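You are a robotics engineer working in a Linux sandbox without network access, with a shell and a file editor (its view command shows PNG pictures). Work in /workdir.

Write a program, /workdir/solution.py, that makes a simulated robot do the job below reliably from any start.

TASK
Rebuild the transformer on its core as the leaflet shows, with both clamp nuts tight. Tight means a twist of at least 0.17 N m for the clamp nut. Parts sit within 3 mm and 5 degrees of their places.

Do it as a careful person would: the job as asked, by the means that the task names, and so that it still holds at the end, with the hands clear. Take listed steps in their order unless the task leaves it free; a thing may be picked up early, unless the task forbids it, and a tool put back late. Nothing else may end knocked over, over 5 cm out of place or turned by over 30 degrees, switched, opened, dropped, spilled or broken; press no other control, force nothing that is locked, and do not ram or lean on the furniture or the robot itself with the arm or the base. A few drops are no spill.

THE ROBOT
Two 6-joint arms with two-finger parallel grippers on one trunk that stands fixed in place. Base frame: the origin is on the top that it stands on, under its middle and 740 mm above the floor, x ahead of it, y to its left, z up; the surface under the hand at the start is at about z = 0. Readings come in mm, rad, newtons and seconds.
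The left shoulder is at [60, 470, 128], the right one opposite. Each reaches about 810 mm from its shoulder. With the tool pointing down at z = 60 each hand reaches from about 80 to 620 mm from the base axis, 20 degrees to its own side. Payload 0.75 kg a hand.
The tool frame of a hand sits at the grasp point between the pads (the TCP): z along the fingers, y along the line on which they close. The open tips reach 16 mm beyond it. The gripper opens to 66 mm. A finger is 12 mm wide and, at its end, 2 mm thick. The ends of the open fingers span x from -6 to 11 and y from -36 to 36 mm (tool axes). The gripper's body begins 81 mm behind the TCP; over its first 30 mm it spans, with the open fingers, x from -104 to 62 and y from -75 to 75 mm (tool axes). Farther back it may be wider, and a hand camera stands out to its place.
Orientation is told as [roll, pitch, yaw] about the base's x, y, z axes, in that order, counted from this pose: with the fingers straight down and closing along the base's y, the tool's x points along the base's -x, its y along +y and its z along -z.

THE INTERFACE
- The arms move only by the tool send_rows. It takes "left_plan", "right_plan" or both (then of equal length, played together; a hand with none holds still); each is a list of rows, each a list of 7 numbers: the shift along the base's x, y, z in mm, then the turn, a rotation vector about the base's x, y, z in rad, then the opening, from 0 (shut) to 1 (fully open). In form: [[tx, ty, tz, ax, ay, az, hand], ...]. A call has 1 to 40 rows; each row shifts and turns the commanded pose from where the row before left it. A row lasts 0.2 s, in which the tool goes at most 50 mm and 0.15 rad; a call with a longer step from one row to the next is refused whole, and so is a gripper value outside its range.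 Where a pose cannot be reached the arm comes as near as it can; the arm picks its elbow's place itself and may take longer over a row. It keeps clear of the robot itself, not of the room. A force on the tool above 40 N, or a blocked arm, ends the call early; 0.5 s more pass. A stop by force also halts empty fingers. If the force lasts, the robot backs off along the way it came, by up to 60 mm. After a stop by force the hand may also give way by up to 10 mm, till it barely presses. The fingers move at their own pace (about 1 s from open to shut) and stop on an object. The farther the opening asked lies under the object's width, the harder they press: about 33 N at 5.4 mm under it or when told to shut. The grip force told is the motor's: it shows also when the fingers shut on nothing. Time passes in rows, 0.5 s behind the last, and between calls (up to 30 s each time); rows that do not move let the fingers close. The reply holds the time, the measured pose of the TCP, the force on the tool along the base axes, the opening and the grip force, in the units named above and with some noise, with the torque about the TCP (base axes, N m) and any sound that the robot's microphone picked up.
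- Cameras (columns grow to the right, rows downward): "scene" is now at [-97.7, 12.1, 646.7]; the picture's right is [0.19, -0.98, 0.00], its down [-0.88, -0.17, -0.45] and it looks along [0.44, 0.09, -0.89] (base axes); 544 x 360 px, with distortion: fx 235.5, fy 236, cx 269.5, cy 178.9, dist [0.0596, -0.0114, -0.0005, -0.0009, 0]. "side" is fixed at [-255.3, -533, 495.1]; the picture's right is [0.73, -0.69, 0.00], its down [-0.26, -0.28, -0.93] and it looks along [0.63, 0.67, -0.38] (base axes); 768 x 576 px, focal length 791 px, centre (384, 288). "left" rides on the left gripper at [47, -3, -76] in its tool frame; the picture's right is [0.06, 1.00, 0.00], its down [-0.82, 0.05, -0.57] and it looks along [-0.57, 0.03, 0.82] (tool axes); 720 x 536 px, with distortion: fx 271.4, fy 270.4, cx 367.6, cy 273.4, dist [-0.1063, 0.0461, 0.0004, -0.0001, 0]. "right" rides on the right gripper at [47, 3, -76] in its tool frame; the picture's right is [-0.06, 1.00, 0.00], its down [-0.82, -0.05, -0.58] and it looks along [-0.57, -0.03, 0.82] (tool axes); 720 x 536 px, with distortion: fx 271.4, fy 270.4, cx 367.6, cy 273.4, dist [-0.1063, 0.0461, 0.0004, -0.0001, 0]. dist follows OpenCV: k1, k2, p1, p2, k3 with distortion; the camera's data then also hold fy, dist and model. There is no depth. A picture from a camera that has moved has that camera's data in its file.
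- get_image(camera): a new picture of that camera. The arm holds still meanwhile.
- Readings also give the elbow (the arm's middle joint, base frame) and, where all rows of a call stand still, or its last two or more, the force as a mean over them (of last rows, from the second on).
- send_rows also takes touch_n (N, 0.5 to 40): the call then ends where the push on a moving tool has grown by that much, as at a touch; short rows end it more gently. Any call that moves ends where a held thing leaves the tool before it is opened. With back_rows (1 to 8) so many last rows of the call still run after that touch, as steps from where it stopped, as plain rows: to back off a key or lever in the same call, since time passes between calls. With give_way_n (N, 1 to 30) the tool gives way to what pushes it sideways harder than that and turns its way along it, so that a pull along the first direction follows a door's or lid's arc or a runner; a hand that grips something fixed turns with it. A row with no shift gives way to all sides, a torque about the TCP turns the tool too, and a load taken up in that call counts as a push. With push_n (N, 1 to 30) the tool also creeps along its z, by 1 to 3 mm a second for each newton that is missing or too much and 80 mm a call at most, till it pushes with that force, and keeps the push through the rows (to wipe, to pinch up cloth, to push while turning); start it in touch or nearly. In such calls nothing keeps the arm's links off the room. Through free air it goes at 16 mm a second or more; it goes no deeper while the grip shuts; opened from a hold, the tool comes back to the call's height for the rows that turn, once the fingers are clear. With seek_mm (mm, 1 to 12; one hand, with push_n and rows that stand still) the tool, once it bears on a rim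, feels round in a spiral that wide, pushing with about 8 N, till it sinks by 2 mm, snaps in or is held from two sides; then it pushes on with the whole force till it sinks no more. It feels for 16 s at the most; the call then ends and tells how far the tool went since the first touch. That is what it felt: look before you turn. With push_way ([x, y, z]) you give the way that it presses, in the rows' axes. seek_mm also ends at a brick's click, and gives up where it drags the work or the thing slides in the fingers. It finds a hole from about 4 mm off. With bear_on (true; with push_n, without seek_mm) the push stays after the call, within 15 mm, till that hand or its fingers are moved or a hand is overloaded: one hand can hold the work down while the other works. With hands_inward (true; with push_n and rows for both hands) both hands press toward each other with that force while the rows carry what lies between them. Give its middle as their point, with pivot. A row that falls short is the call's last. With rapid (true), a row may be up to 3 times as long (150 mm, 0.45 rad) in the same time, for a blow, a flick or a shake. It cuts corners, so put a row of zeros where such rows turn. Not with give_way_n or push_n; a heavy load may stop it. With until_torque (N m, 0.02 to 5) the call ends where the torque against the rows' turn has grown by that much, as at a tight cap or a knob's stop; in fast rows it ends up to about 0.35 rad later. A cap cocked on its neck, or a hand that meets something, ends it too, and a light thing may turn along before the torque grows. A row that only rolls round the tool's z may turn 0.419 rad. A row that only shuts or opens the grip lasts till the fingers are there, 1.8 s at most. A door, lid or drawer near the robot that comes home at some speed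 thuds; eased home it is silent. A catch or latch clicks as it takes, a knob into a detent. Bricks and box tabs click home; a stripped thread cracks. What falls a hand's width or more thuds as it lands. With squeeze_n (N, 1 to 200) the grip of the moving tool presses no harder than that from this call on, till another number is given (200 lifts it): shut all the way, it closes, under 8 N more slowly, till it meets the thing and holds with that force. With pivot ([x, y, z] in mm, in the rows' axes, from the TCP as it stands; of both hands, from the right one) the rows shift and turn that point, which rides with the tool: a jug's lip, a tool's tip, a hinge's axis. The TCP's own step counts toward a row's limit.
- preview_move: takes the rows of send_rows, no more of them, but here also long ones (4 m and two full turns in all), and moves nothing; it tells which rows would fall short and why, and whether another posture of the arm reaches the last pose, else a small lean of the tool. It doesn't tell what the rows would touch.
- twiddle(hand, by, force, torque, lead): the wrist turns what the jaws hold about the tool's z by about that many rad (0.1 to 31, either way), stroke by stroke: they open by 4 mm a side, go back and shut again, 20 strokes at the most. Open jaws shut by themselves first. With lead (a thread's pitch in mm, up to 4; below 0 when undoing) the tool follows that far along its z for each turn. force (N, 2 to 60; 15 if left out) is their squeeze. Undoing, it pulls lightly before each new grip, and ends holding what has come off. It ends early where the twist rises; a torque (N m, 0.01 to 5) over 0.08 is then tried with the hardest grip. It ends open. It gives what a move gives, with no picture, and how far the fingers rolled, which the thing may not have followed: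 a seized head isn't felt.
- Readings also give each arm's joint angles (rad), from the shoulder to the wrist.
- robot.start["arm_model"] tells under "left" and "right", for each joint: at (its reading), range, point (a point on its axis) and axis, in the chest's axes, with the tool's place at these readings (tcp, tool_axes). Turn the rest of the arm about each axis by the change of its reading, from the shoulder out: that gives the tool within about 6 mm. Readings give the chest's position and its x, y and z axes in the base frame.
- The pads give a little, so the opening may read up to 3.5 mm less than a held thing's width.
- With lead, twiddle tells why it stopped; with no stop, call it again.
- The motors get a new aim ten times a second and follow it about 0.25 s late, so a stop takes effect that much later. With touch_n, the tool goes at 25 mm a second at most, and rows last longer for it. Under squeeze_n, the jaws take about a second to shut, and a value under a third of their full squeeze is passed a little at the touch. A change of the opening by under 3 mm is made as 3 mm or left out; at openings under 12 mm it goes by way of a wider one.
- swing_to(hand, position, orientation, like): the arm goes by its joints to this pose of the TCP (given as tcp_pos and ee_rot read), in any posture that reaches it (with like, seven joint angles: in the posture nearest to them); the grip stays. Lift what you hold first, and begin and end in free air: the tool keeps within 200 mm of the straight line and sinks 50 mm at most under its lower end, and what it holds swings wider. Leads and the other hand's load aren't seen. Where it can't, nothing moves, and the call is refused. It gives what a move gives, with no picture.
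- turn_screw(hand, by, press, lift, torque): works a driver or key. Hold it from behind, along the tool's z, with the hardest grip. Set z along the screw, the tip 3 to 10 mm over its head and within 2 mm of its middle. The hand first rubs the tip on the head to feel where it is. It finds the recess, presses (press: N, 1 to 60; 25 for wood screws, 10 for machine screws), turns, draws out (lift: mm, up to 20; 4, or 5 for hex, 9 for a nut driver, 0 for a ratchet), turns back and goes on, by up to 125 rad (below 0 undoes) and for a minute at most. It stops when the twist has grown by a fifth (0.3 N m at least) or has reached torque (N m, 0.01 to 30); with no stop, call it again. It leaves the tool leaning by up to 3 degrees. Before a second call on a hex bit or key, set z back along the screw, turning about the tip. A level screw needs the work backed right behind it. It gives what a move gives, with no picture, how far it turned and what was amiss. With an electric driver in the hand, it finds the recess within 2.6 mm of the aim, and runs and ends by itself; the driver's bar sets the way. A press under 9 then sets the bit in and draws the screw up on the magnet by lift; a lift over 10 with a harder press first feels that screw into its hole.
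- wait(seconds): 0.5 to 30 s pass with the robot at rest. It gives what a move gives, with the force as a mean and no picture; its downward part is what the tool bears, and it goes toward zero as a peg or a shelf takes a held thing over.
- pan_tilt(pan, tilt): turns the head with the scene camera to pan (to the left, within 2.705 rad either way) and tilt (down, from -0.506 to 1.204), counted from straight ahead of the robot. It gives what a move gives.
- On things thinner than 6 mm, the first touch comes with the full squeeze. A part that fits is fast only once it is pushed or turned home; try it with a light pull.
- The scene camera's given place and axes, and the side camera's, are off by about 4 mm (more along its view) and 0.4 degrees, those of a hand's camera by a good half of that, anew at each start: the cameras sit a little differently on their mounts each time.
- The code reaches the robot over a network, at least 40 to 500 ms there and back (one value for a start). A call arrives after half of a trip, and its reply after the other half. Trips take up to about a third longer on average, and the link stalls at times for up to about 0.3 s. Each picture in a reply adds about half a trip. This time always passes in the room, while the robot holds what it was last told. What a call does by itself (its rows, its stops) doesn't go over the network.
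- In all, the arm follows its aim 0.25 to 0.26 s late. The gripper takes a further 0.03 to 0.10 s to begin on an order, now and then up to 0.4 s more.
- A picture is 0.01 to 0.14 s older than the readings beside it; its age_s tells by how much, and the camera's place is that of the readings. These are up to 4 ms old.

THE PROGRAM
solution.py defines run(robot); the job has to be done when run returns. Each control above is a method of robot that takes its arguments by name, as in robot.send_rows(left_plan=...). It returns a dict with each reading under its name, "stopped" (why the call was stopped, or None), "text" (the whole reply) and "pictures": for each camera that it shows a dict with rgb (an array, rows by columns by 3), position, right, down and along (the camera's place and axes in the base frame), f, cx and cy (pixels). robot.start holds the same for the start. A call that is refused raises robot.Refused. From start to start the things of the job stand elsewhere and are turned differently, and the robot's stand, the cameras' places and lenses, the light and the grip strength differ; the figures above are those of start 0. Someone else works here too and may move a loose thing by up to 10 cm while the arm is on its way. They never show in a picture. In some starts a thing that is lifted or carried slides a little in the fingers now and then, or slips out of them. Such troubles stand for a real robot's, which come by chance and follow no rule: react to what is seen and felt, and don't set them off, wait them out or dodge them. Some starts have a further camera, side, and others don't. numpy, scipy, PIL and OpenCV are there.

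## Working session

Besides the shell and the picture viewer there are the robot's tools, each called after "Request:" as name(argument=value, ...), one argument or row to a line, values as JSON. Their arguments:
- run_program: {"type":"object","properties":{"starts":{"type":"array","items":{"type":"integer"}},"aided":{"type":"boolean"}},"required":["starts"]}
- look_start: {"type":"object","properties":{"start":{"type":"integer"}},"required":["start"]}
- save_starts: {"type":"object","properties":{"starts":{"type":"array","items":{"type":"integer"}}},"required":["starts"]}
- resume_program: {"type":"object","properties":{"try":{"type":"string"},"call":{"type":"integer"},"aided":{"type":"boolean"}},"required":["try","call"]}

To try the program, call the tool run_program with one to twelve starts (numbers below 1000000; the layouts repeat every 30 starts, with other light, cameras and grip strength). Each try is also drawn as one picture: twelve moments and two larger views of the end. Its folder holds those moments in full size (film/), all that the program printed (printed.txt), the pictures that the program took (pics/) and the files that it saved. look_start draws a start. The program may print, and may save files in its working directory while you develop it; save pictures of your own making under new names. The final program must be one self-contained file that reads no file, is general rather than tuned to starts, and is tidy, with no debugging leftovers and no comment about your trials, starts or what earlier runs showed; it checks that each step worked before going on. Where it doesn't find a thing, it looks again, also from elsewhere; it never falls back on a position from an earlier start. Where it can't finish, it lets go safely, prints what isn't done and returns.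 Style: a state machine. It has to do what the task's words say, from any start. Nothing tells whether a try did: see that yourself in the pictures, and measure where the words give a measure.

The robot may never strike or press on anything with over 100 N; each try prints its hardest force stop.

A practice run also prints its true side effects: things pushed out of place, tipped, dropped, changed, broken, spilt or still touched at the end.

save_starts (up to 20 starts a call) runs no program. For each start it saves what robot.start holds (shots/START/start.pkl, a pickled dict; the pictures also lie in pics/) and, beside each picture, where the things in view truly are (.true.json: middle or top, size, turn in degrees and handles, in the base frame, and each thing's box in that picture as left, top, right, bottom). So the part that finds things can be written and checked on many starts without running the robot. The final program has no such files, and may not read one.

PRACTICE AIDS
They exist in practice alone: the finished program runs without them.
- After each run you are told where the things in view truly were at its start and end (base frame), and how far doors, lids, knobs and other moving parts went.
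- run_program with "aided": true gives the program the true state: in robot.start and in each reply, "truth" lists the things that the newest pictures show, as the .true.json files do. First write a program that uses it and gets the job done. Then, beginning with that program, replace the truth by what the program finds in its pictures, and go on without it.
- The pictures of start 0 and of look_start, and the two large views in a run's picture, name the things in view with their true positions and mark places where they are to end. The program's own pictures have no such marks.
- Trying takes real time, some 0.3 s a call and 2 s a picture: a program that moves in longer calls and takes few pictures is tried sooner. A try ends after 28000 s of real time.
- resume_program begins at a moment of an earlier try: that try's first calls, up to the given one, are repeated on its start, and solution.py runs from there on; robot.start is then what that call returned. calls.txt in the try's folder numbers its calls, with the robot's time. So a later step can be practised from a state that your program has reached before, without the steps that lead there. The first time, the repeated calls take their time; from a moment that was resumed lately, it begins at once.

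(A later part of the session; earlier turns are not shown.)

```bash
cd /workdir && sed -n 1,420p solution.py
```

```text
"""Rebuilds the transformer on its core: bare winding, shunts, taped winding, yoke, clamp bar and both nuts.

The things are found by fitting edge models to the pictures, which also calibrates the arms. A planner picks arm and
grasp for each part, and the state machine in Job takes, aligns, seats and checks one part after the other.
"""

import math
from collections import namedtuple
from contextlib import suppress
from enum import Enum, auto
from functools import cached_property, lru_cache, reduce
from itertools import product
from operator import itemgetter

import cv2
import numpy as np
from scipy.spatial import ConvexHull, cKDTree
from scipy.spatial.transform import Rotation

UP = np.array([0.0, 0.0, 1.0])
DOWN = np.diag([-1.0, 1.0, -1.0])          # tool axes with the fingers straight down
QUARTER = math.pi / 2
rad, norm, first = math.radians, np.linalg.norm, itemgetter(0)


# ---------------------------------------------------------------- geometry

def rotation(vector):
    return cv2.Rodrigues(np.asarray(vector, float))[0]


def rotvec(matrix):
    return Rotation.from_matrix(matrix[:3, :3]).as_rotvec()


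def pose(place=(0, 0, 0), axes=None):
    T = np.eye(4)
    T[:3, 3] = place
    if axes is not None:
        T[:3, :3] = axes
    return T


def flat_pose(x, y, yaw, z=0.0):
    return pose((x, y, z), rotation((0, 0, yaw)))


def tool_pose(place, yaw, lean=(0, 0)):
    """A pose with the fingers down, turned by yaw and then leaned by a level rotation vector."""
    return pose(place, rotation((*lean, 0)) @ rotation((0, 0, yaw)) @ DOWN)


def inverse(T):
    return pose(-T[:3, :3].T @ T[:3, 3], T[:3, :3].T)


def apply(T, points):
    return np.asarray(points, float) @ T[:3, :3].T + T[:3, 3]


def shifted(T, shift):
    return pose(T[:3, 3] + shift, T[:3, :3])


def backed(T, distance):
    """A tool pose drawn back as nearly upward as can be without moving along the line on which the fingers close."""
    return shifted(T, distance * unit(UP - T[2, 1] * T[:3, 1]))


def at_height(T, z):
    return pose((*T[:2, 3], z), T[:3, :3])


def yaw_of(T):
    return math.atan2(T[1, 0], T[0, 0])


def lean_of(T):
    """Angle between a frame's z axis and the vertical line."""
    return math.acos(min(1.0, abs(T[2, 2])))


def wrap(angle, period=2 * math.pi):
    return (angle + period / 2) % period - period / 2


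def unit(v):
    return v / np.maximum(norm(v, axis=-1, keepdims=True), 1e-9)


def difference(goal, now):
    """Shift and rotation vector that take one pose to the other."""
    return np.r_[goal[:3, 3] - now[:3, 3], rotvec(goal[:3, :3] @ now[:3, :3].T)]


def stepped(T, step):
    return pose(T[:3, 3] + step[:3], rotation(step[3:]) @ T[:3, :3])


def screw(twist):
    """The rigid motion of a twist (velocity of the origin, angular velocity)."""
    v, w = twist[:3], twist[3:]
    angle = max(norm(w), 1e-6)
    wv = np.cross(w, v)
    return pose(v + wv * (1 - math.cos(angle)) / angle ** 2
                + np.cross(w, wv) * (angle - math.sin(angle)) / angle ** 3, rotation(w))


def freedoms(frame, sigmas):
    """Twists along and about a frame's axes, each scaled by its standard deviation (mm, degrees)."""
    axes, origin = frame[:3, :3].T, frame[:3, 3]
    shifts = [np.r_[a, 0, 0, 0] * s for a, s in zip(axes, sigmas[:3]) if s]
    turns = [np.r_[np.cross(origin, a), a] * rad(s) for a, s in zip(axes, sigmas[3:]) if s]
    return np.array(shifts + turns)


# ---------------------------------------------------------------- models of the parts

TABLE, FINGER, PLATE, IRON, STEEL, COPPER, TAPE, BLACK = range(8)
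DARK = np.array([0, 1, 1, 1, 0, 0, 0, 1])            # materials that are always darker than the table
REDNESS = np.array([0, 0, 0, 0, 0, 1, -1, 0])        # materials that stand out by being red or blue


def rectangle(x0, x1, y0, y1):
    return [(x0, y0), (x1, y0), (x1, y1), (x0, y1)]


def circle(x, y, r, n=24):
    return [(x + r * math.cos(a), y + r * math.sin(a)) for a in np.arange(n) * 2 * math.pi / n]


class Shape:
    """A rigid body made of convex solids, with sample points along its edges."""

    def __init__(self, spacing=2.0):
        self.spacing = spacing
        self.solids = []                    # (planes, material, corner points)
        self.edges = np.zeros((0, 13))      # point, tangent, two face normals, 1 for a mark on a face
        self.repeat = None                  # the shift by which the stripes of laminated iron repeat

    def hull(self, points, material):
        planes = np.unique(ConvexHull(points).equations.round(5), axis=0)
        self.solids.append((planes, material, np.asarray(points, float)))
        return self

    def line(self, a, b, n1, n2, mark=0):
        a, b = np.asarray(a, float), np.asarray(b, float)
        count = max(1, int(norm(b - a) / self.spacing + 0.4321))
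        rows = [np.r_[a + (b - a) * (i + 0.5) / count, unit(b - a), n1, n2, mark] for i in range(count)]
        self.edges = np.vstack([self.edges, rows])

    def prism(self, outline, z0, z1, material, edges=True):
        """An upright prism over a counter-clockwise outline."""
        corners = np.c_[outline, np.zeros(len(outline))]
        self.hull(np.vstack([corners + z0 * UP, corners + z1 * UP]), material)
        following = np.roll(corners, -1, axis=0)
        sides = unit(np.cross(following - corners, UP))
        for i in range(len(corners) if edges else 0):
            self.line(corners[i] + z1 * UP, following[i] + z1 * UP, sides[i], UP)
            self.line(corners[i] + z0 * UP, following[i] + z0 * UP, sides[i], -UP)
            self.line(corners[i] + z0 * UP, corners[i] + z1 * UP, sides[i], sides[i - 1])
        return self

    def hole(self, x, y, z, r, facing=UP):
        """The rim of a round hole in a level face."""
        rim = np.c_[circle(x, y, r, 20), np.full(20, z)]
        for a, b in zip(rim, np.roll(rim, -1, axis=0)):
            self.line(a, b, facing, facing, mark=1)
        return self

    @cached_property
    def corners(self):
        return np.vstack([points for _, _, points in self.solids])

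    @cached_property
    def middle(self):
        return (self.corners.min(0) + self.corners.max(0)) / 2

    def lowest(self, T):
        return apply(T, self.corners)[:, 2].min()

    def tipped(self, turn):
        """The pose in which it stands over the origin after this turn."""
        corners = self.corners @ rotation(turn).T
        middle = (corners.min(0) + corners.max(0)) / 2
        return pose((-middle[0], -middle[1], -corners[:, 2].min()), rotation(turn))

    def on_edge(self, turn):
        """The same body after a turn, as a shape of its own."""
        T, shape = self.tipped(turn), Shape(self.spacing)
        for _, material, points in self.solids:
            shape.hull(apply(T, points), material)
        directions = self.edges[:, 3:12].reshape(-1, 3, 3) @ T[:3, :3].T
        shape.edges = np.c_[apply(T, self.edges[:, :3]), directions.reshape(-1, 9), self.edges[:, 12]]
        return shape

    @cached_property
    def cloud(self):
        """Points all over the surface."""
        clouds = [self.corners, self.edges[::2, :3]]
        for planes, _, corners in self.solids:
            low, high = corners.min(0), corners.max(0)
            step = 2 * self.spacing + 1
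            axes = [np.linspace(a, b, int((b - a) / step) + 2) for a, b in zip(low, high)]
            points = np.stack(np.meshgrid(*axes), -1).reshape(-1, 3)
            heights = points @ planes[:, :3].T + planes[:, 3]
            height, face = heights.max(1), planes[heights.argmax(1), :3]
            keep = (height < 0.01) & (height > -step / 1.5) & (face[:, 2] > -0.9)
            clouds.append((points - height[:, None] * face)[keep])
        return np.vstack(clouds)

    @cached_property
    def creases(self):
        """The sharp edges, without those where two of its solids meet."""
        edges = self.edges[((self.edges[:, 6:9] * self.edges[:, 9:12]).sum(1) < 0.8) | (self.edges[:, 12] > 0)]
        for a, b in ((6, 9), (9, 6)):
            probes = edges[:, :3] + 0.9 * edges[:, a:a + 3] - 0.3 * edges[:, b:b + 3]
            edges = edges[np.min([(probes @ p[:, :3].T + p[:, 3]).max(1) for p, _, _ in self.solids], 0) > 0]
        return edges

    def clearance(self, T, cloud):
        """The distance, up to 40 mm, from this shape at a pose to the nearest point of a cloud."""
        local = T[:3, :3].T @ (cloud - T[:3, 3]).T
        around = lambda points, corners: points[:, ((points > corners.min(0)[:, None] - 40)
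                                                    & (points < corners.max(0)[:, None] + 40)).all(0)]
        local = around(local, self.corners)
        return min((planes[:, :3] @ around(local, corners) + planes[:, 3:]).max(0).min(initial=40)
                   for planes, _, corners in self.solids)


def cast(bodies, origin, rays):
    """Distance, material and face normal that each ray meets first among posed shapes."""
    depth = np.full(len(rays), np.inf)
    material = np.full(len(rays), TABLE)
    normal = np.zeros((len(rays), 3))
    for shape, T in bodies:
        start, ways = apply(inverse(T), origin), rays @ T[:3, :3]
        for planes, kind, _ in shape.solids:
            slope = ways @ planes[:, :3].T
            reach = -(planes[:, :3] @ start + planes[:, 3]) / np.where(slope == 0, 1e-12, slope)
            entries = np.where(slope < 0, reach, -np.inf)
            entry, leave = entries.max(1), np.where(slope < 0, np.inf, reach).min(1)
            hit = np.flatnonzero((entry < leave) & (entry > 0) & (entry < depth))
            depth[hit], material[hit] = entry[hit], kind
            normal[hit] = planes[entries[hit].argmax(1), :3] @ T[:3, :3].T
    return depth, material, normal


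def finger_shape(opening):
    """Both fingers in the tool frame."""
    blade = [(7, 0, 17), (-4, 0, 17), (7, 2, 17), (-4, 2, 17),
             (23, 6, -45), (-28, 7, -50), (21, 23, -43), (-26, 23, -50)]
    root = [(x, y, z) for x, z in ((27, -46), (29, -54), (16, -64), (0, -81), (-31, -81), (-31, -52), (18, -42))
            for y in (6, 29)]
    shape = Shape()
    for side in (1, -1):
        for points in (blade, root):
            shape.hull((np.array(points, float) + (0, opening / 2, 0)) * (1, side, 1), FINGER)
    return shape


@lru_cache(maxsize=None)
def hand_shape(opening):
    """The fingers, their rail, the wrist and the brackets of the cameras."""
    shape = finger_shape(opening)
    for outline, z0, z1 in ((rectangle(-34, 34, -72, 72), -115, -75), (rectangle(-42, 36, -36, 36), -225, -110),
                            (rectangle(30, 64, -18, 18), -100, -64), (rectangle(-106, -30, -26, 26), -150, -96)):
        shape.prism(outline, z0, z1, FINGER, edges=False)
    return shape


def finger_edges():
    """Those edges of the wide open fingers that stand out in the hand's camera."""
    shape = Shape(1.5)
    for side in (1, -1):
        corners = np.array([(6.15, 33.38, 17.73), (-2.23, 33.38, 17.73), (6.15, 41.21, 17.73),
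                            (-28, 40.82, -50), (20, 56, -38), (20, 40.82, -38)]) * (1, side, 1)
        near, far, outer, far_root, outer_root, _ = corners
        shape.hull(corners, BLACK)
        facing = (0.7, 0, -0.7)
        for a, b, share in ((far, far_root, 0.7), (outer, outer_root, 0.55), (near, far, 1)):
            shape.line(a, a + share * (b - a), facing, facing, mark=1)
    return shape


def core_shape():
    shape = Shape().prism(rectangle(-88, 88, -42, 42), 0, 6, PLATE).prism(rectangle(-48, 48, -16, 16), 6, 22, IRON)
    for x0, x1 in ((-48, -32), (-16, 16), (32, 48)):
        shape.prism(rectangle(x0, x1, -16, 16), 22, LEG_TOP, IRON)
    for x in (-STUD_X, STUD_X):
        shape.prism(circle(x, 0, 2.9), 6, STUD_TOP - 1.2, STEEL)
        shape.prism(circle(x, 0, 1.9), STUD_TOP - 1.2, STUD_TOP, STEEL)
    return shape


def winding_shape(material):
    corner = [(25 + 6 * math.cos(a), 23 + 6 * math.sin(a)) for a in np.linspace(0, math.pi / 2, 5)]
    end = [(17, -29), *((x, -y) for x, y in corner[::-1]), *corner, (17, 29)]
    shape = Shape()
    for side in (1, -1):
        shape.prism(side * np.array(end), 0, 19, material)
        shape.prism(side * np.array(rectangle(-17, 17, 17, 29)), 0, 19, material)
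    return shape


def block_shape(length, width, height, material):
    outline = rectangle(-length / 2, length / 2, -width / 2, width / 2)
    shape = Shape(1.5).prism(outline, 0, height, material)
    shape.repeat = np.array([0, 4, 0]) if material == IRON else None
    return shape


def nut_shape(wheel, collar):
    """A knurled wheel and a narrower collar, each between two heights."""
    shape = Shape(1.5).prism(circle(0, 0, 12.33, 36), *wheel, BLACK).hole(0, 0, 14, 3.3).hole(0, 0, 0, 3.3, -UP)
    return shape.prism(circle(0, 0, 7.5, 16), *collar, BLACK, edges=collar > wheel)


def leaflet_shape():
    """The leaflet on its stand; the origin is in the middle of its lower edge, x points behind it."""
    return Shape(4).hull([(x, y, z) for x, z in ((0, 0), (135, 265), (192, 0)) for y in (-210, 210)], STEEL)


def stand_shape(shoulders):
    """The feet of the arms and the head's pole."""
    shape = Shape(4).prism(circle(0, 0, 52, 12), 0, 80, FINGER, edges=False)
    shape.hull([(*p, z) for x, z in ((0, 80), (-107, 420)) for p in circle(x, 0, 26, 8)], FINGER)
    for x, y, _ in shoulders:
        shape.prism(circle(x, y, 122, 12), 0, 25, FINGER, edges=False)
        shape.prism(circle(x, y, 85, 12), 25, 140, FINGER, edges=False)
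    return shape


LEG_TOP, STUD_X, STUD_TOP = 70, 68, 106
WINDINGS = ("bare winding", "taped winding")
SHAPES = {
    "leaflet": leaflet_shape(),
    "wall": Shape(10).prism(rectangle(0, 5, -700, 700), 0, 400, PLATE, edges=False),
    "core": core_shape(),
    "bare winding": winding_shape(COPPER),
    "taped winding": winding_shape(TAPE),
    "shunt": block_shape(14, 40, 9, IRON),
    "yoke": block_shape(96, 32, 16, IRON),
    "clamp bar": block_shape(160, 24, 10, STEEL).hole(-STUD_X, 0, 9.5, 4).hole(STUD_X, 0, 9.5, 4),
    "nut": nut_shape((4, 14), (0, 4)),
    "yoke on edge": block_shape(96, 16, 32, BLACK),
    "clamp bar on edge": block_shape(160, 10, 24, STEEL),
    "shunt on edge": block_shape(9, 40, 14, IRON),
    "nut upside down": nut_shape((0, 10), (10, 14)),
}
# The ways in which each kind can lie, with the turns that lead to them from the first.
LEVEL, ROLLED, PITCHED = (0, 0, 0), (QUARTER, 0, 0), (0, QUARTER, 0)
LIES = {
    **{kind: {kind: LEVEL, kind + " on edge": ROLLED, kind + " on end": PITCHED} for kind in WINDINGS},
    "shunt": {"shunt": LEVEL, "shunt on edge": PITCHED},
    "yoke": {"yoke": LEVEL, "yoke on edge": ROLLED},
    "clamp bar": {"clamp bar": LEVEL, "clamp bar on edge": ROLLED},
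    "nut": {"nut upside down": LEVEL, "nut": (math.pi, 0, 0), "nut on edge": PITCHED},
}
SHAPES.update({lie: SHAPES[next(iter(lies))].on_edge(turn)
               for lies in LIES.values() for lie, turn in lies.items() if lie not in SHAPES})


# ---------------------------------------------------------------- fitting models to pictures

CHANNELS = np.array([[1 / 3, 1 / 3, 1 / 3], [1, 0, -1]])      # brightness and redness, from log colours
PIXEL_ORIGIN = -0.5                                           # the lens data count from a pixel's corner
EDGE_TRUST = 0.1                                              # neighbouring edge points err alike


class View:
    """A picture with its lens model; camera is its pose in the base frame."""

    def __init__(self, picture):
        self.rgb = cv2.GaussianBlur(np.asarray(picture["rgb"], np.float32), (0, 0), 0.6)
        self.focal = np.array([picture["f"], picture.get("fy", picture["f"])])
        self.centre = np.array([picture["cx"], picture["cy"]]) + PIXEL_ORIGIN
        self.dist = np.array(picture.get("dist", np.zeros(5)), float)
        u, _, v = np.linalg.svd(np.array([picture["right"], picture["down"], picture["along"]]).T)
        self.camera = pose(picture["position"], u @ v)
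        self.size = np.array(self.rgb.shape[1::-1])
        self.distances = None

    def distort(self, xy):
        k1, k2, p1, p2, k3 = self.dist
        x, y = xy[..., 0], xy[..., 1]
        r2 = np.minimum(x * x + y * y, 4.0)
        g = 1 + r2 * (k1 + r2 * (k2 + r2 * k3))
        return np.stack([x * g + 2 * p1 * x * y + p2 * (r2 + 2 * x * x),
                         y * g + p1 * (r2 + 2 * y * y) + 2 * p2 * x * y], -1)

    def project(self, points):
        local = apply(inverse(self.camera), points)
        return self.distort(local[..., :2] / np.maximum(local[..., 2:], 1.0)) * self.focal + self.centre

    def rays(self, pixels):
        seen = (np.asarray(pixels, float) - self.centre) / self.focal
        xy = seen.copy()
        for _ in range(12):
            xy += 0.9 * (seen - self.distort(xy))
        return unit(np.concatenate([xy, np.ones_like(xy[..., :1])], -1)) @ self.camera[:3, :3].T

    def inside(self, pixels, margin=4):
        return ((pixels > margin) & (pixels < self.size - 1 - margin)).all(-1)

    def colours(self, pixels):
        """Colours at a two-dimensional array of pixel places."""
        return cv2.remap(self.rgb, pixels.astype(np.float32), None, cv2.INTER_LINEAR,
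                         borderMode=cv2.BORDER_REPLICATE)


class Outline:
    """The edges of a posed shape that a view should show, given the other bodies round it."""

    def __init__(self, view, shape, T, others=()):
        eye = view.camera[:3, 3]
        edges = shape.edges
        sight = edges[:, :3] - apply(inverse(T), eye)
        front1, front2 = ((edges[:, k:k + 3] * sight).sum(1) < 0 for k in (6, 9))
        mark = edges[:, 12] > 0
```

```bash
cd /workdir && cat src/e_arm.py
```

```text
class Trouble(Exception):
    """A step didn't work."""


class Belief:
    """A Kalman filter over the arms' calibration errors and the places of the things on the table."""

    def __init__(self):
        self.mean, self.covariance = np.zeros(0), np.zeros((0, 0))

    def add(self, values, sigmas):
        index = np.arange(len(values)) + len(self.mean)
        self.mean = np.pad(self.mean, (0, len(values)))
        self.covariance = np.pad(self.covariance, (0, len(values)))
        self.reset(index, values, sigmas)
        return index

    def reset(self, index, values, sigmas):
        self.mean[index] = values
        self.covariance[index] = self.covariance[:, index] = 0
        self.covariance[index, index] = np.square(sigmas)

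    def derive(self, index, values, sigmas, source, slopes):
        """Start variables afresh whose errors also follow, by these slopes, those of the source variables."""
        self.reset(index, values, sigmas)
        shared = slopes @ self.covariance[source]
        self.covariance[index] += shared
        self.covariance[:, index] += shared.T
        self.covariance[np.ix_(index, index)] += shared[:, source] @ slopes.T

    def loosen(self, index, sigmas):
        self.covariance[index, index] += np.square(sigmas)

    def spread(self, index, twists, noise):
        """Six twists that span what the given variables and the noise leave open."""
        S = twists.T @ self.covariance[np.ix_(index, index)] @ twists + noise.T @ noise
        return np.linalg.cholesky(S).T

    def update(self, index, twists, free, fit):
        """Take in a Fit that was made along the twists of spread."""
        gain = self.covariance[:, index] @ twists @ np.linalg.inv(free)
        change = gain @ fit.amounts
        self.mean += change
        self.covariance -= gain @ (np.eye(6) - np.linalg.inv(fit.information)) @ gain.T
        self.covariance += np.diag((0.03 * change) ** 2)


JOINT_ERRORS = np.array([25, 12, 20, 45, 35, 30]) / 1000
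MOUNT_ERRORS = (2.2, 2.2, 3.0, 0.25, 0.25, 0.25)
PICTURE_NOISE = (0.4, 0.4, 0.4, 0.12, 0.12, 0.12)
READING_WEIGHTS = 1 / np.array([0.08] * 3 + [0.0006] * 9)
ROW_TURN = 0.13
TRIM_LIMIT = np.array([20, 50, 60, 25, 45, 40]) / 1000
LEAST_STRETCH, EASY_STRETCH, FULL_STRETCH = 200, 555, 597       # from the shoulder to the wrist
EASY_MOMENT, MOST_MOMENT = 10.8, 11.4       # N m that the shoulder has to lift
MOST_OVERHANG = 95                          # a wall may stand close beside the robot
SHOULDER_STIFFNESS = 180000                 # N mm for each rad
FINE_JOINTS = [0, 1, 4]                     # waist, shoulder and wrist pitch


class Arm:
    """One arm with its camera. Poses are true ones: the calibration errors are taken out."""

    def __init__(self, robot, side, belief):
        start = robot.start
        self.robot, self.side, self.belief = robot, side, belief
        self.chain = Chain(start["arm_model"][side], np.array(start["chest position"]))
        self.roll_sign = np.sign(self.chain.axes[5] @ self.chain.tool[:3, 2])
        self.index = belief.add(np.zeros(12), [*JOINT_ERRORS, *np.ones(6)])
        self.way = np.zeros(6)              # the way each joint last turned, against its friction
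        self.free_trim = np.zeros(6)        # the trim with nothing in the hand
        self.grip = 1.0
        self.width = None                   # of the thing that it holds
        self.calibrated = False
        self.setbacks = []                  # the tool's poses at which a step has failed
        self.read(start)
        self.aim = pose(self.chain.forward(self.q + self.lag(self.q))[:3, 3], DOWN)
        self.given_mount = inverse(self.chain.forward(self.q)) @ View(start["pictures"][side]).camera

    def read(self, reply):
        """Blend the coarse joint angles with the finer reading of the tool's pose."""
        get = lambda name: np.array(reply[f"{self.side}_{name}"], float)
        q = np.delete(get("joint angles"), 2)
        told = pose(get("tcp_pos"), Rotation.from_euler("xyz", get("ee_rot")).as_matrix() @ DOWN)
        rows = np.vstack([self.chain.jacobian(q), np.eye(6)]) * READING_WEIGHTS[:, None]
        error = np.r_[difference(told, self.chain.forward(q)), np.zeros(6)] * READING_WEIGHTS
        self.q = q + np.linalg.lstsq(rows, error, rcond=None)[0]
        self.opening, self.reply = float(get("opening")), reply
        self.push, self.twist = get("force")[2], -get("wrist_torque") @ told[:3, 2]

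    @property
    def offsets(self):
        return self.belief.mean[self.index[:6]]

    @property
    def tool(self):
        return self.chain.forward(self.q + self.offsets)

    @property
    def mount(self):
        return self.given_mount @ screw(self.belief.mean[self.index[6:]] @ freedoms(np.eye(4), MOUNT_ERRORS))

    @property
    def camera(self):
        return self.tool @ self.mount

    def joints_for(self, T):
        return self.chain.solve(T) - self.offsets

    @property
    def camera_twists(self):
        """How each calibration error moves the camera."""
        return np.vstack([self.chain.twists(self.q + self.offsets), freedoms(self.camera, MOUNT_ERRORS)])

    def stretch(self, T):
        return norm(self.chain.wrist(T) - self.chain.shoulder)

    def overhang(self, T):
        """How far the back of the upper arm swings out sideways beyond the shoulder."""
        if norm((self.chain.wrist(T) - self.chain.shoulder)[:2]) > 330:
            return 0.0
        waist, shoulder = self.chain.solve(T)[:2]
        return (25 - 300 * math.sin(shoulder)) * math.sin(waist) + 20 * math.cos(waist)

    def strain(self, T, weight=0.0):
        """Zero for an easy pose, about one at the end of the arm's reach or strength, infinite beyond."""
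        wrist, tool = self.chain.wrist(T) - self.chain.shoulder, T[:3, 3] - self.chain.shoulder
        stretch, moment = norm(wrist), (13.2 * norm(wrist[:2]) + (3.4 + weight) * norm(tool[:2])) / 1000
        if not LEAST_STRETCH < stretch < FULL_STRETCH or moment > MOST_MOMENT or self.overhang(T) > MOST_OVERHANG:
            return math.inf
        q, spare = self.joints_for(T), np.array([0.15] * 5 + [0.15 + 0.5 * lean_of(T)])
        if (q < self.chain.range[:, 0] + spare).any() or (q > self.chain.range[:, 1] - spare).any() or q[4] < 0.4:
            return math.inf
        return ((max(0, stretch - EASY_STRETCH) / (FULL_STRETCH - EASY_STRETCH)) ** 2
                + (max(0, moment - EASY_MOMENT) / (MOST_MOMENT - EASY_MOMENT)) ** 2 + 0.01 * q[5] ** 2)

    def within_reach(self, T):
        """The pose, leaned about the TCP if the arm is too short for it, too bent, or has no room behind it."""
        axis = unit(np.cross(T[:3, 3] - self.chain.shoulder, UP))
        for _ in range(120):
            too_bent = lean_of(T) > 0.3 and self.chain.solve(T)[4] > self.chain.range[4, 1] - 0.1
            outward = int(too_bent or self.stretch(T) > FULL_STRETCH) - int(self.overhang(T) > MOST_OVERHANG)
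            if not outward or lean_of(T) > 1.2:
                break
            T = pose(T[:3, 3], rotation(0.01 * outward * axis) @ T[:3, :3])
        return T

    def view(self):
        view = View(self.robot.get_image(camera=self.side)["pictures"][self.side])
        view.camera = self.camera
        return view

    def lag(self, q):
        """How far each joint's aim has to lead it, against gravity and friction."""
        reach = norm((self.chain.wrist(self.chain.forward(q)) - self.chain.shoulder)[:2])
        sag = np.array([0, 3.3 - reach / 26, -3 - reach / 37, 0, 0, 0])
        friction = np.array([1.5, reach / 40, 6, 1.5, 2.5, 1.5])
        return (sag + self.way * friction) / 1000

    @property
    def trim(self):
        """How much more the aim leads the joints now than lag expects."""
        return np.clip(self.chain.solve(self.aim) - self.q - self.lag(self.q), -TRIM_LIMIT, TRIM_LIMIT)

    def send(self, aims, rest=1, row_turn=0.149, **options):
        """Command these poses in turn, and rest for some rows. Gives True at the stop that the options ask for."""
        rows = []
        for last, aim in zip([self.aim, *aims], aims):
            step = difference(aim, last)
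            count = math.ceil(max(norm(step[:3]) / 49, norm(step[3:]) / row_turn, 1))
            rows += [step / count] * count
        rows += [np.zeros(6)] * rest
        for k in range(0, len(rows), 40):
            plan = [[*map(float, row), self.grip] for row in rows[k:k + 40]]
            self.read(self.robot.send_rows(**{f"{self.side}_plan": plan}, **options))
            self.aim = reduce(stepped, rows[k:k + 40], self.aim)
            stopped, fell_short = self.reply["stopped"] or "", "out of reach" in self.reply["text"]
            if stopped or fell_short:
                self.way[:] = 0
                self.aim = self.chain.forward(self.q + self.lag(self.q))
            if self.width and ("left the tool" in stopped or self.opening < self.width - 4.5):
                self.width = None
                raise Trouble("the part slipped out of the fingers")
            if "grew" in stopped:
                return True
            if stopped:
                raise Trouble(f"the {self.side} hand met something")
            if fell_short:
                break
        return False

    def follow(self, path):
        """Go through joint postures, taking up each joint's play where it turns back."""
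        trim, aims = self.trim, []
        for last, q in zip([self.q, *path], path):
            self.way = np.where(abs(q - last) > 0.001, np.sign(q - last), self.way)
            aims.append(self.chain.forward(q + self.lag(q) + trim))
        self.send(aims)

    def line(self, start, goal, pace):
        """Poses from one to another, swinging round the shoulder; the wrist rolls within its range."""
        ends, centre = [], self.chain.shoulder * (1, 1, 0)
        for T in (start, goal):
            lean = np.cross(-UP, T[:3, 2])
            lean = unit(lean) * math.acos(np.clip(-T[2, 2], -1, 1))
            yaw = yaw_of(rotation(-lean) @ T[:3, :3] @ DOWN)
            x, y, z = T[:3, 3] - centre
            rolled = math.atan2(*(self.chain.wrist(T) - centre)[1::-1]) - self.roll_sign * self.chain.solve(T)[5]
            ends.append(np.r_[math.hypot(x, y), z, math.atan2(y, x), lean[:2], rolled + wrap(yaw - rolled)])
        a, b = ends
        length = math.hypot(*(b - a)[:2], (b - a)[2] * max(a[0], b[0]))
        count = math.ceil(max(length / pace, norm(b[3:] - a[3:]) / ROW_TURN, 1))
        return [self.within_reach(tool_pose(centre + (r * math.cos(w), r * math.sin(w), z), yaw, lean))
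                for r, z, w, *lean, yaw in np.linspace(a, b, count + 1)[1:]]

    def move(self, *goals, pace=30):
        """Go through the goals, with a halt at each corner."""
        poses = []
        for start, goal in zip([self.tool, *goals], goals):
            poses += poses[-1:] + self.line(start, goal, pace)
        self.follow([self.joints_for(T) for T in poses])

    def relax(self):
        """Stop pressing on anything."""
        self.way[:] = 0
        self.send([self.chain.forward(self.q + self.lag(self.q) + self.free_trim)])

    @property
    def rolled(self):
        """The angle of the wrist's last joint, counted about the tool's z."""
        return self.roll_sign * self.q[5]

    def roll(self, angle, pace=0.4, rest=2, **options):
        angles = np.linspace(0, angle, math.ceil(abs(angle) / pace) + 1)[1:]
        return self.send([self.aim @ flat_pose(0, 0, part) for part in angles], rest, 0.41, **options)

    def nudge(self, goal, point, tolerance, height_tolerance=1.2, tries=14):
        """Bring a point in the tool's frame to its goal, with one joint for each direction."""
        for attempt in range(tries):
            here = apply(self.tool, point)
            twists = self.chain.twists(self.q + self.offsets)[FINE_JOINTS]
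            J = (twists[:, :3] + np.cross(twists[:, 3:], here)).T
            turns = np.linalg.solve(J, apply(goal, point) - here)
            across, down, outward = turns * norm(J, axis=0)
            slack = tolerance * (1 + attempt / tries)
            wanted = np.array([abs(across) > slack, abs(down) > height_tolerance, abs(outward) > slack])
            if not wanted.any():
                return True
            q = self.q.copy()
            q[FINE_JOINTS] += turns * wanted * (0.8, 0.6, 0.8)
            self.follow([q])
        return False

    def dip(self, depth):
        """Lower the tool by the shoulder alone, which leaves it in line; gives how far it sank."""
        before = self.tool[2, 3]
        step = np.eye(6)[1] * depth / norm((self.tool[:3, 3] - self.chain.shoulder)[:2])
        self.follow([self.q + step * share for share in (0.5, 1)])
        return before - self.tool[2, 3]

    def sink(self, remaining, steer=lambda: None):
        """Lower the hand in small steps till nothing remains or it rests on something."""
        backlog = 0.0
        while remaining() > 0 and backlog < (4 if self.push > 5 else 8):
            steer()
            backlog = max(0.0, backlog + 2.2 - 1.15 * self.dip(2.2))

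    def press(self, force):
        """Bear down by the shoulder alone, which doesn't make the fingertips skid."""
        reach = norm((self.tool[:3, 3] - self.chain.shoulder)[:2])
        for _ in range(7):
            if self.push > force - 2:
                break
            turn = np.eye(6)[1] * min(force - self.push, 10) * reach / SHOULDER_STIFFNESS
            self.send([self.chain.forward(self.chain.solve(self.aim) + share * turn) for share in (0.5, 1)], 3)

    def open(self, width):
        self.grip, self.width = width / 66, None
        self.send([], 2)

    def close(self, width):
        """Shut the fingers; gives True if they hold a thing of this width."""
        self.grip, self.free_trim = 0.0, self.trim
        self.send([], 2)
        self.width = width if -3.5 < self.opening - width < 2 else None
        return self.width is not None
```

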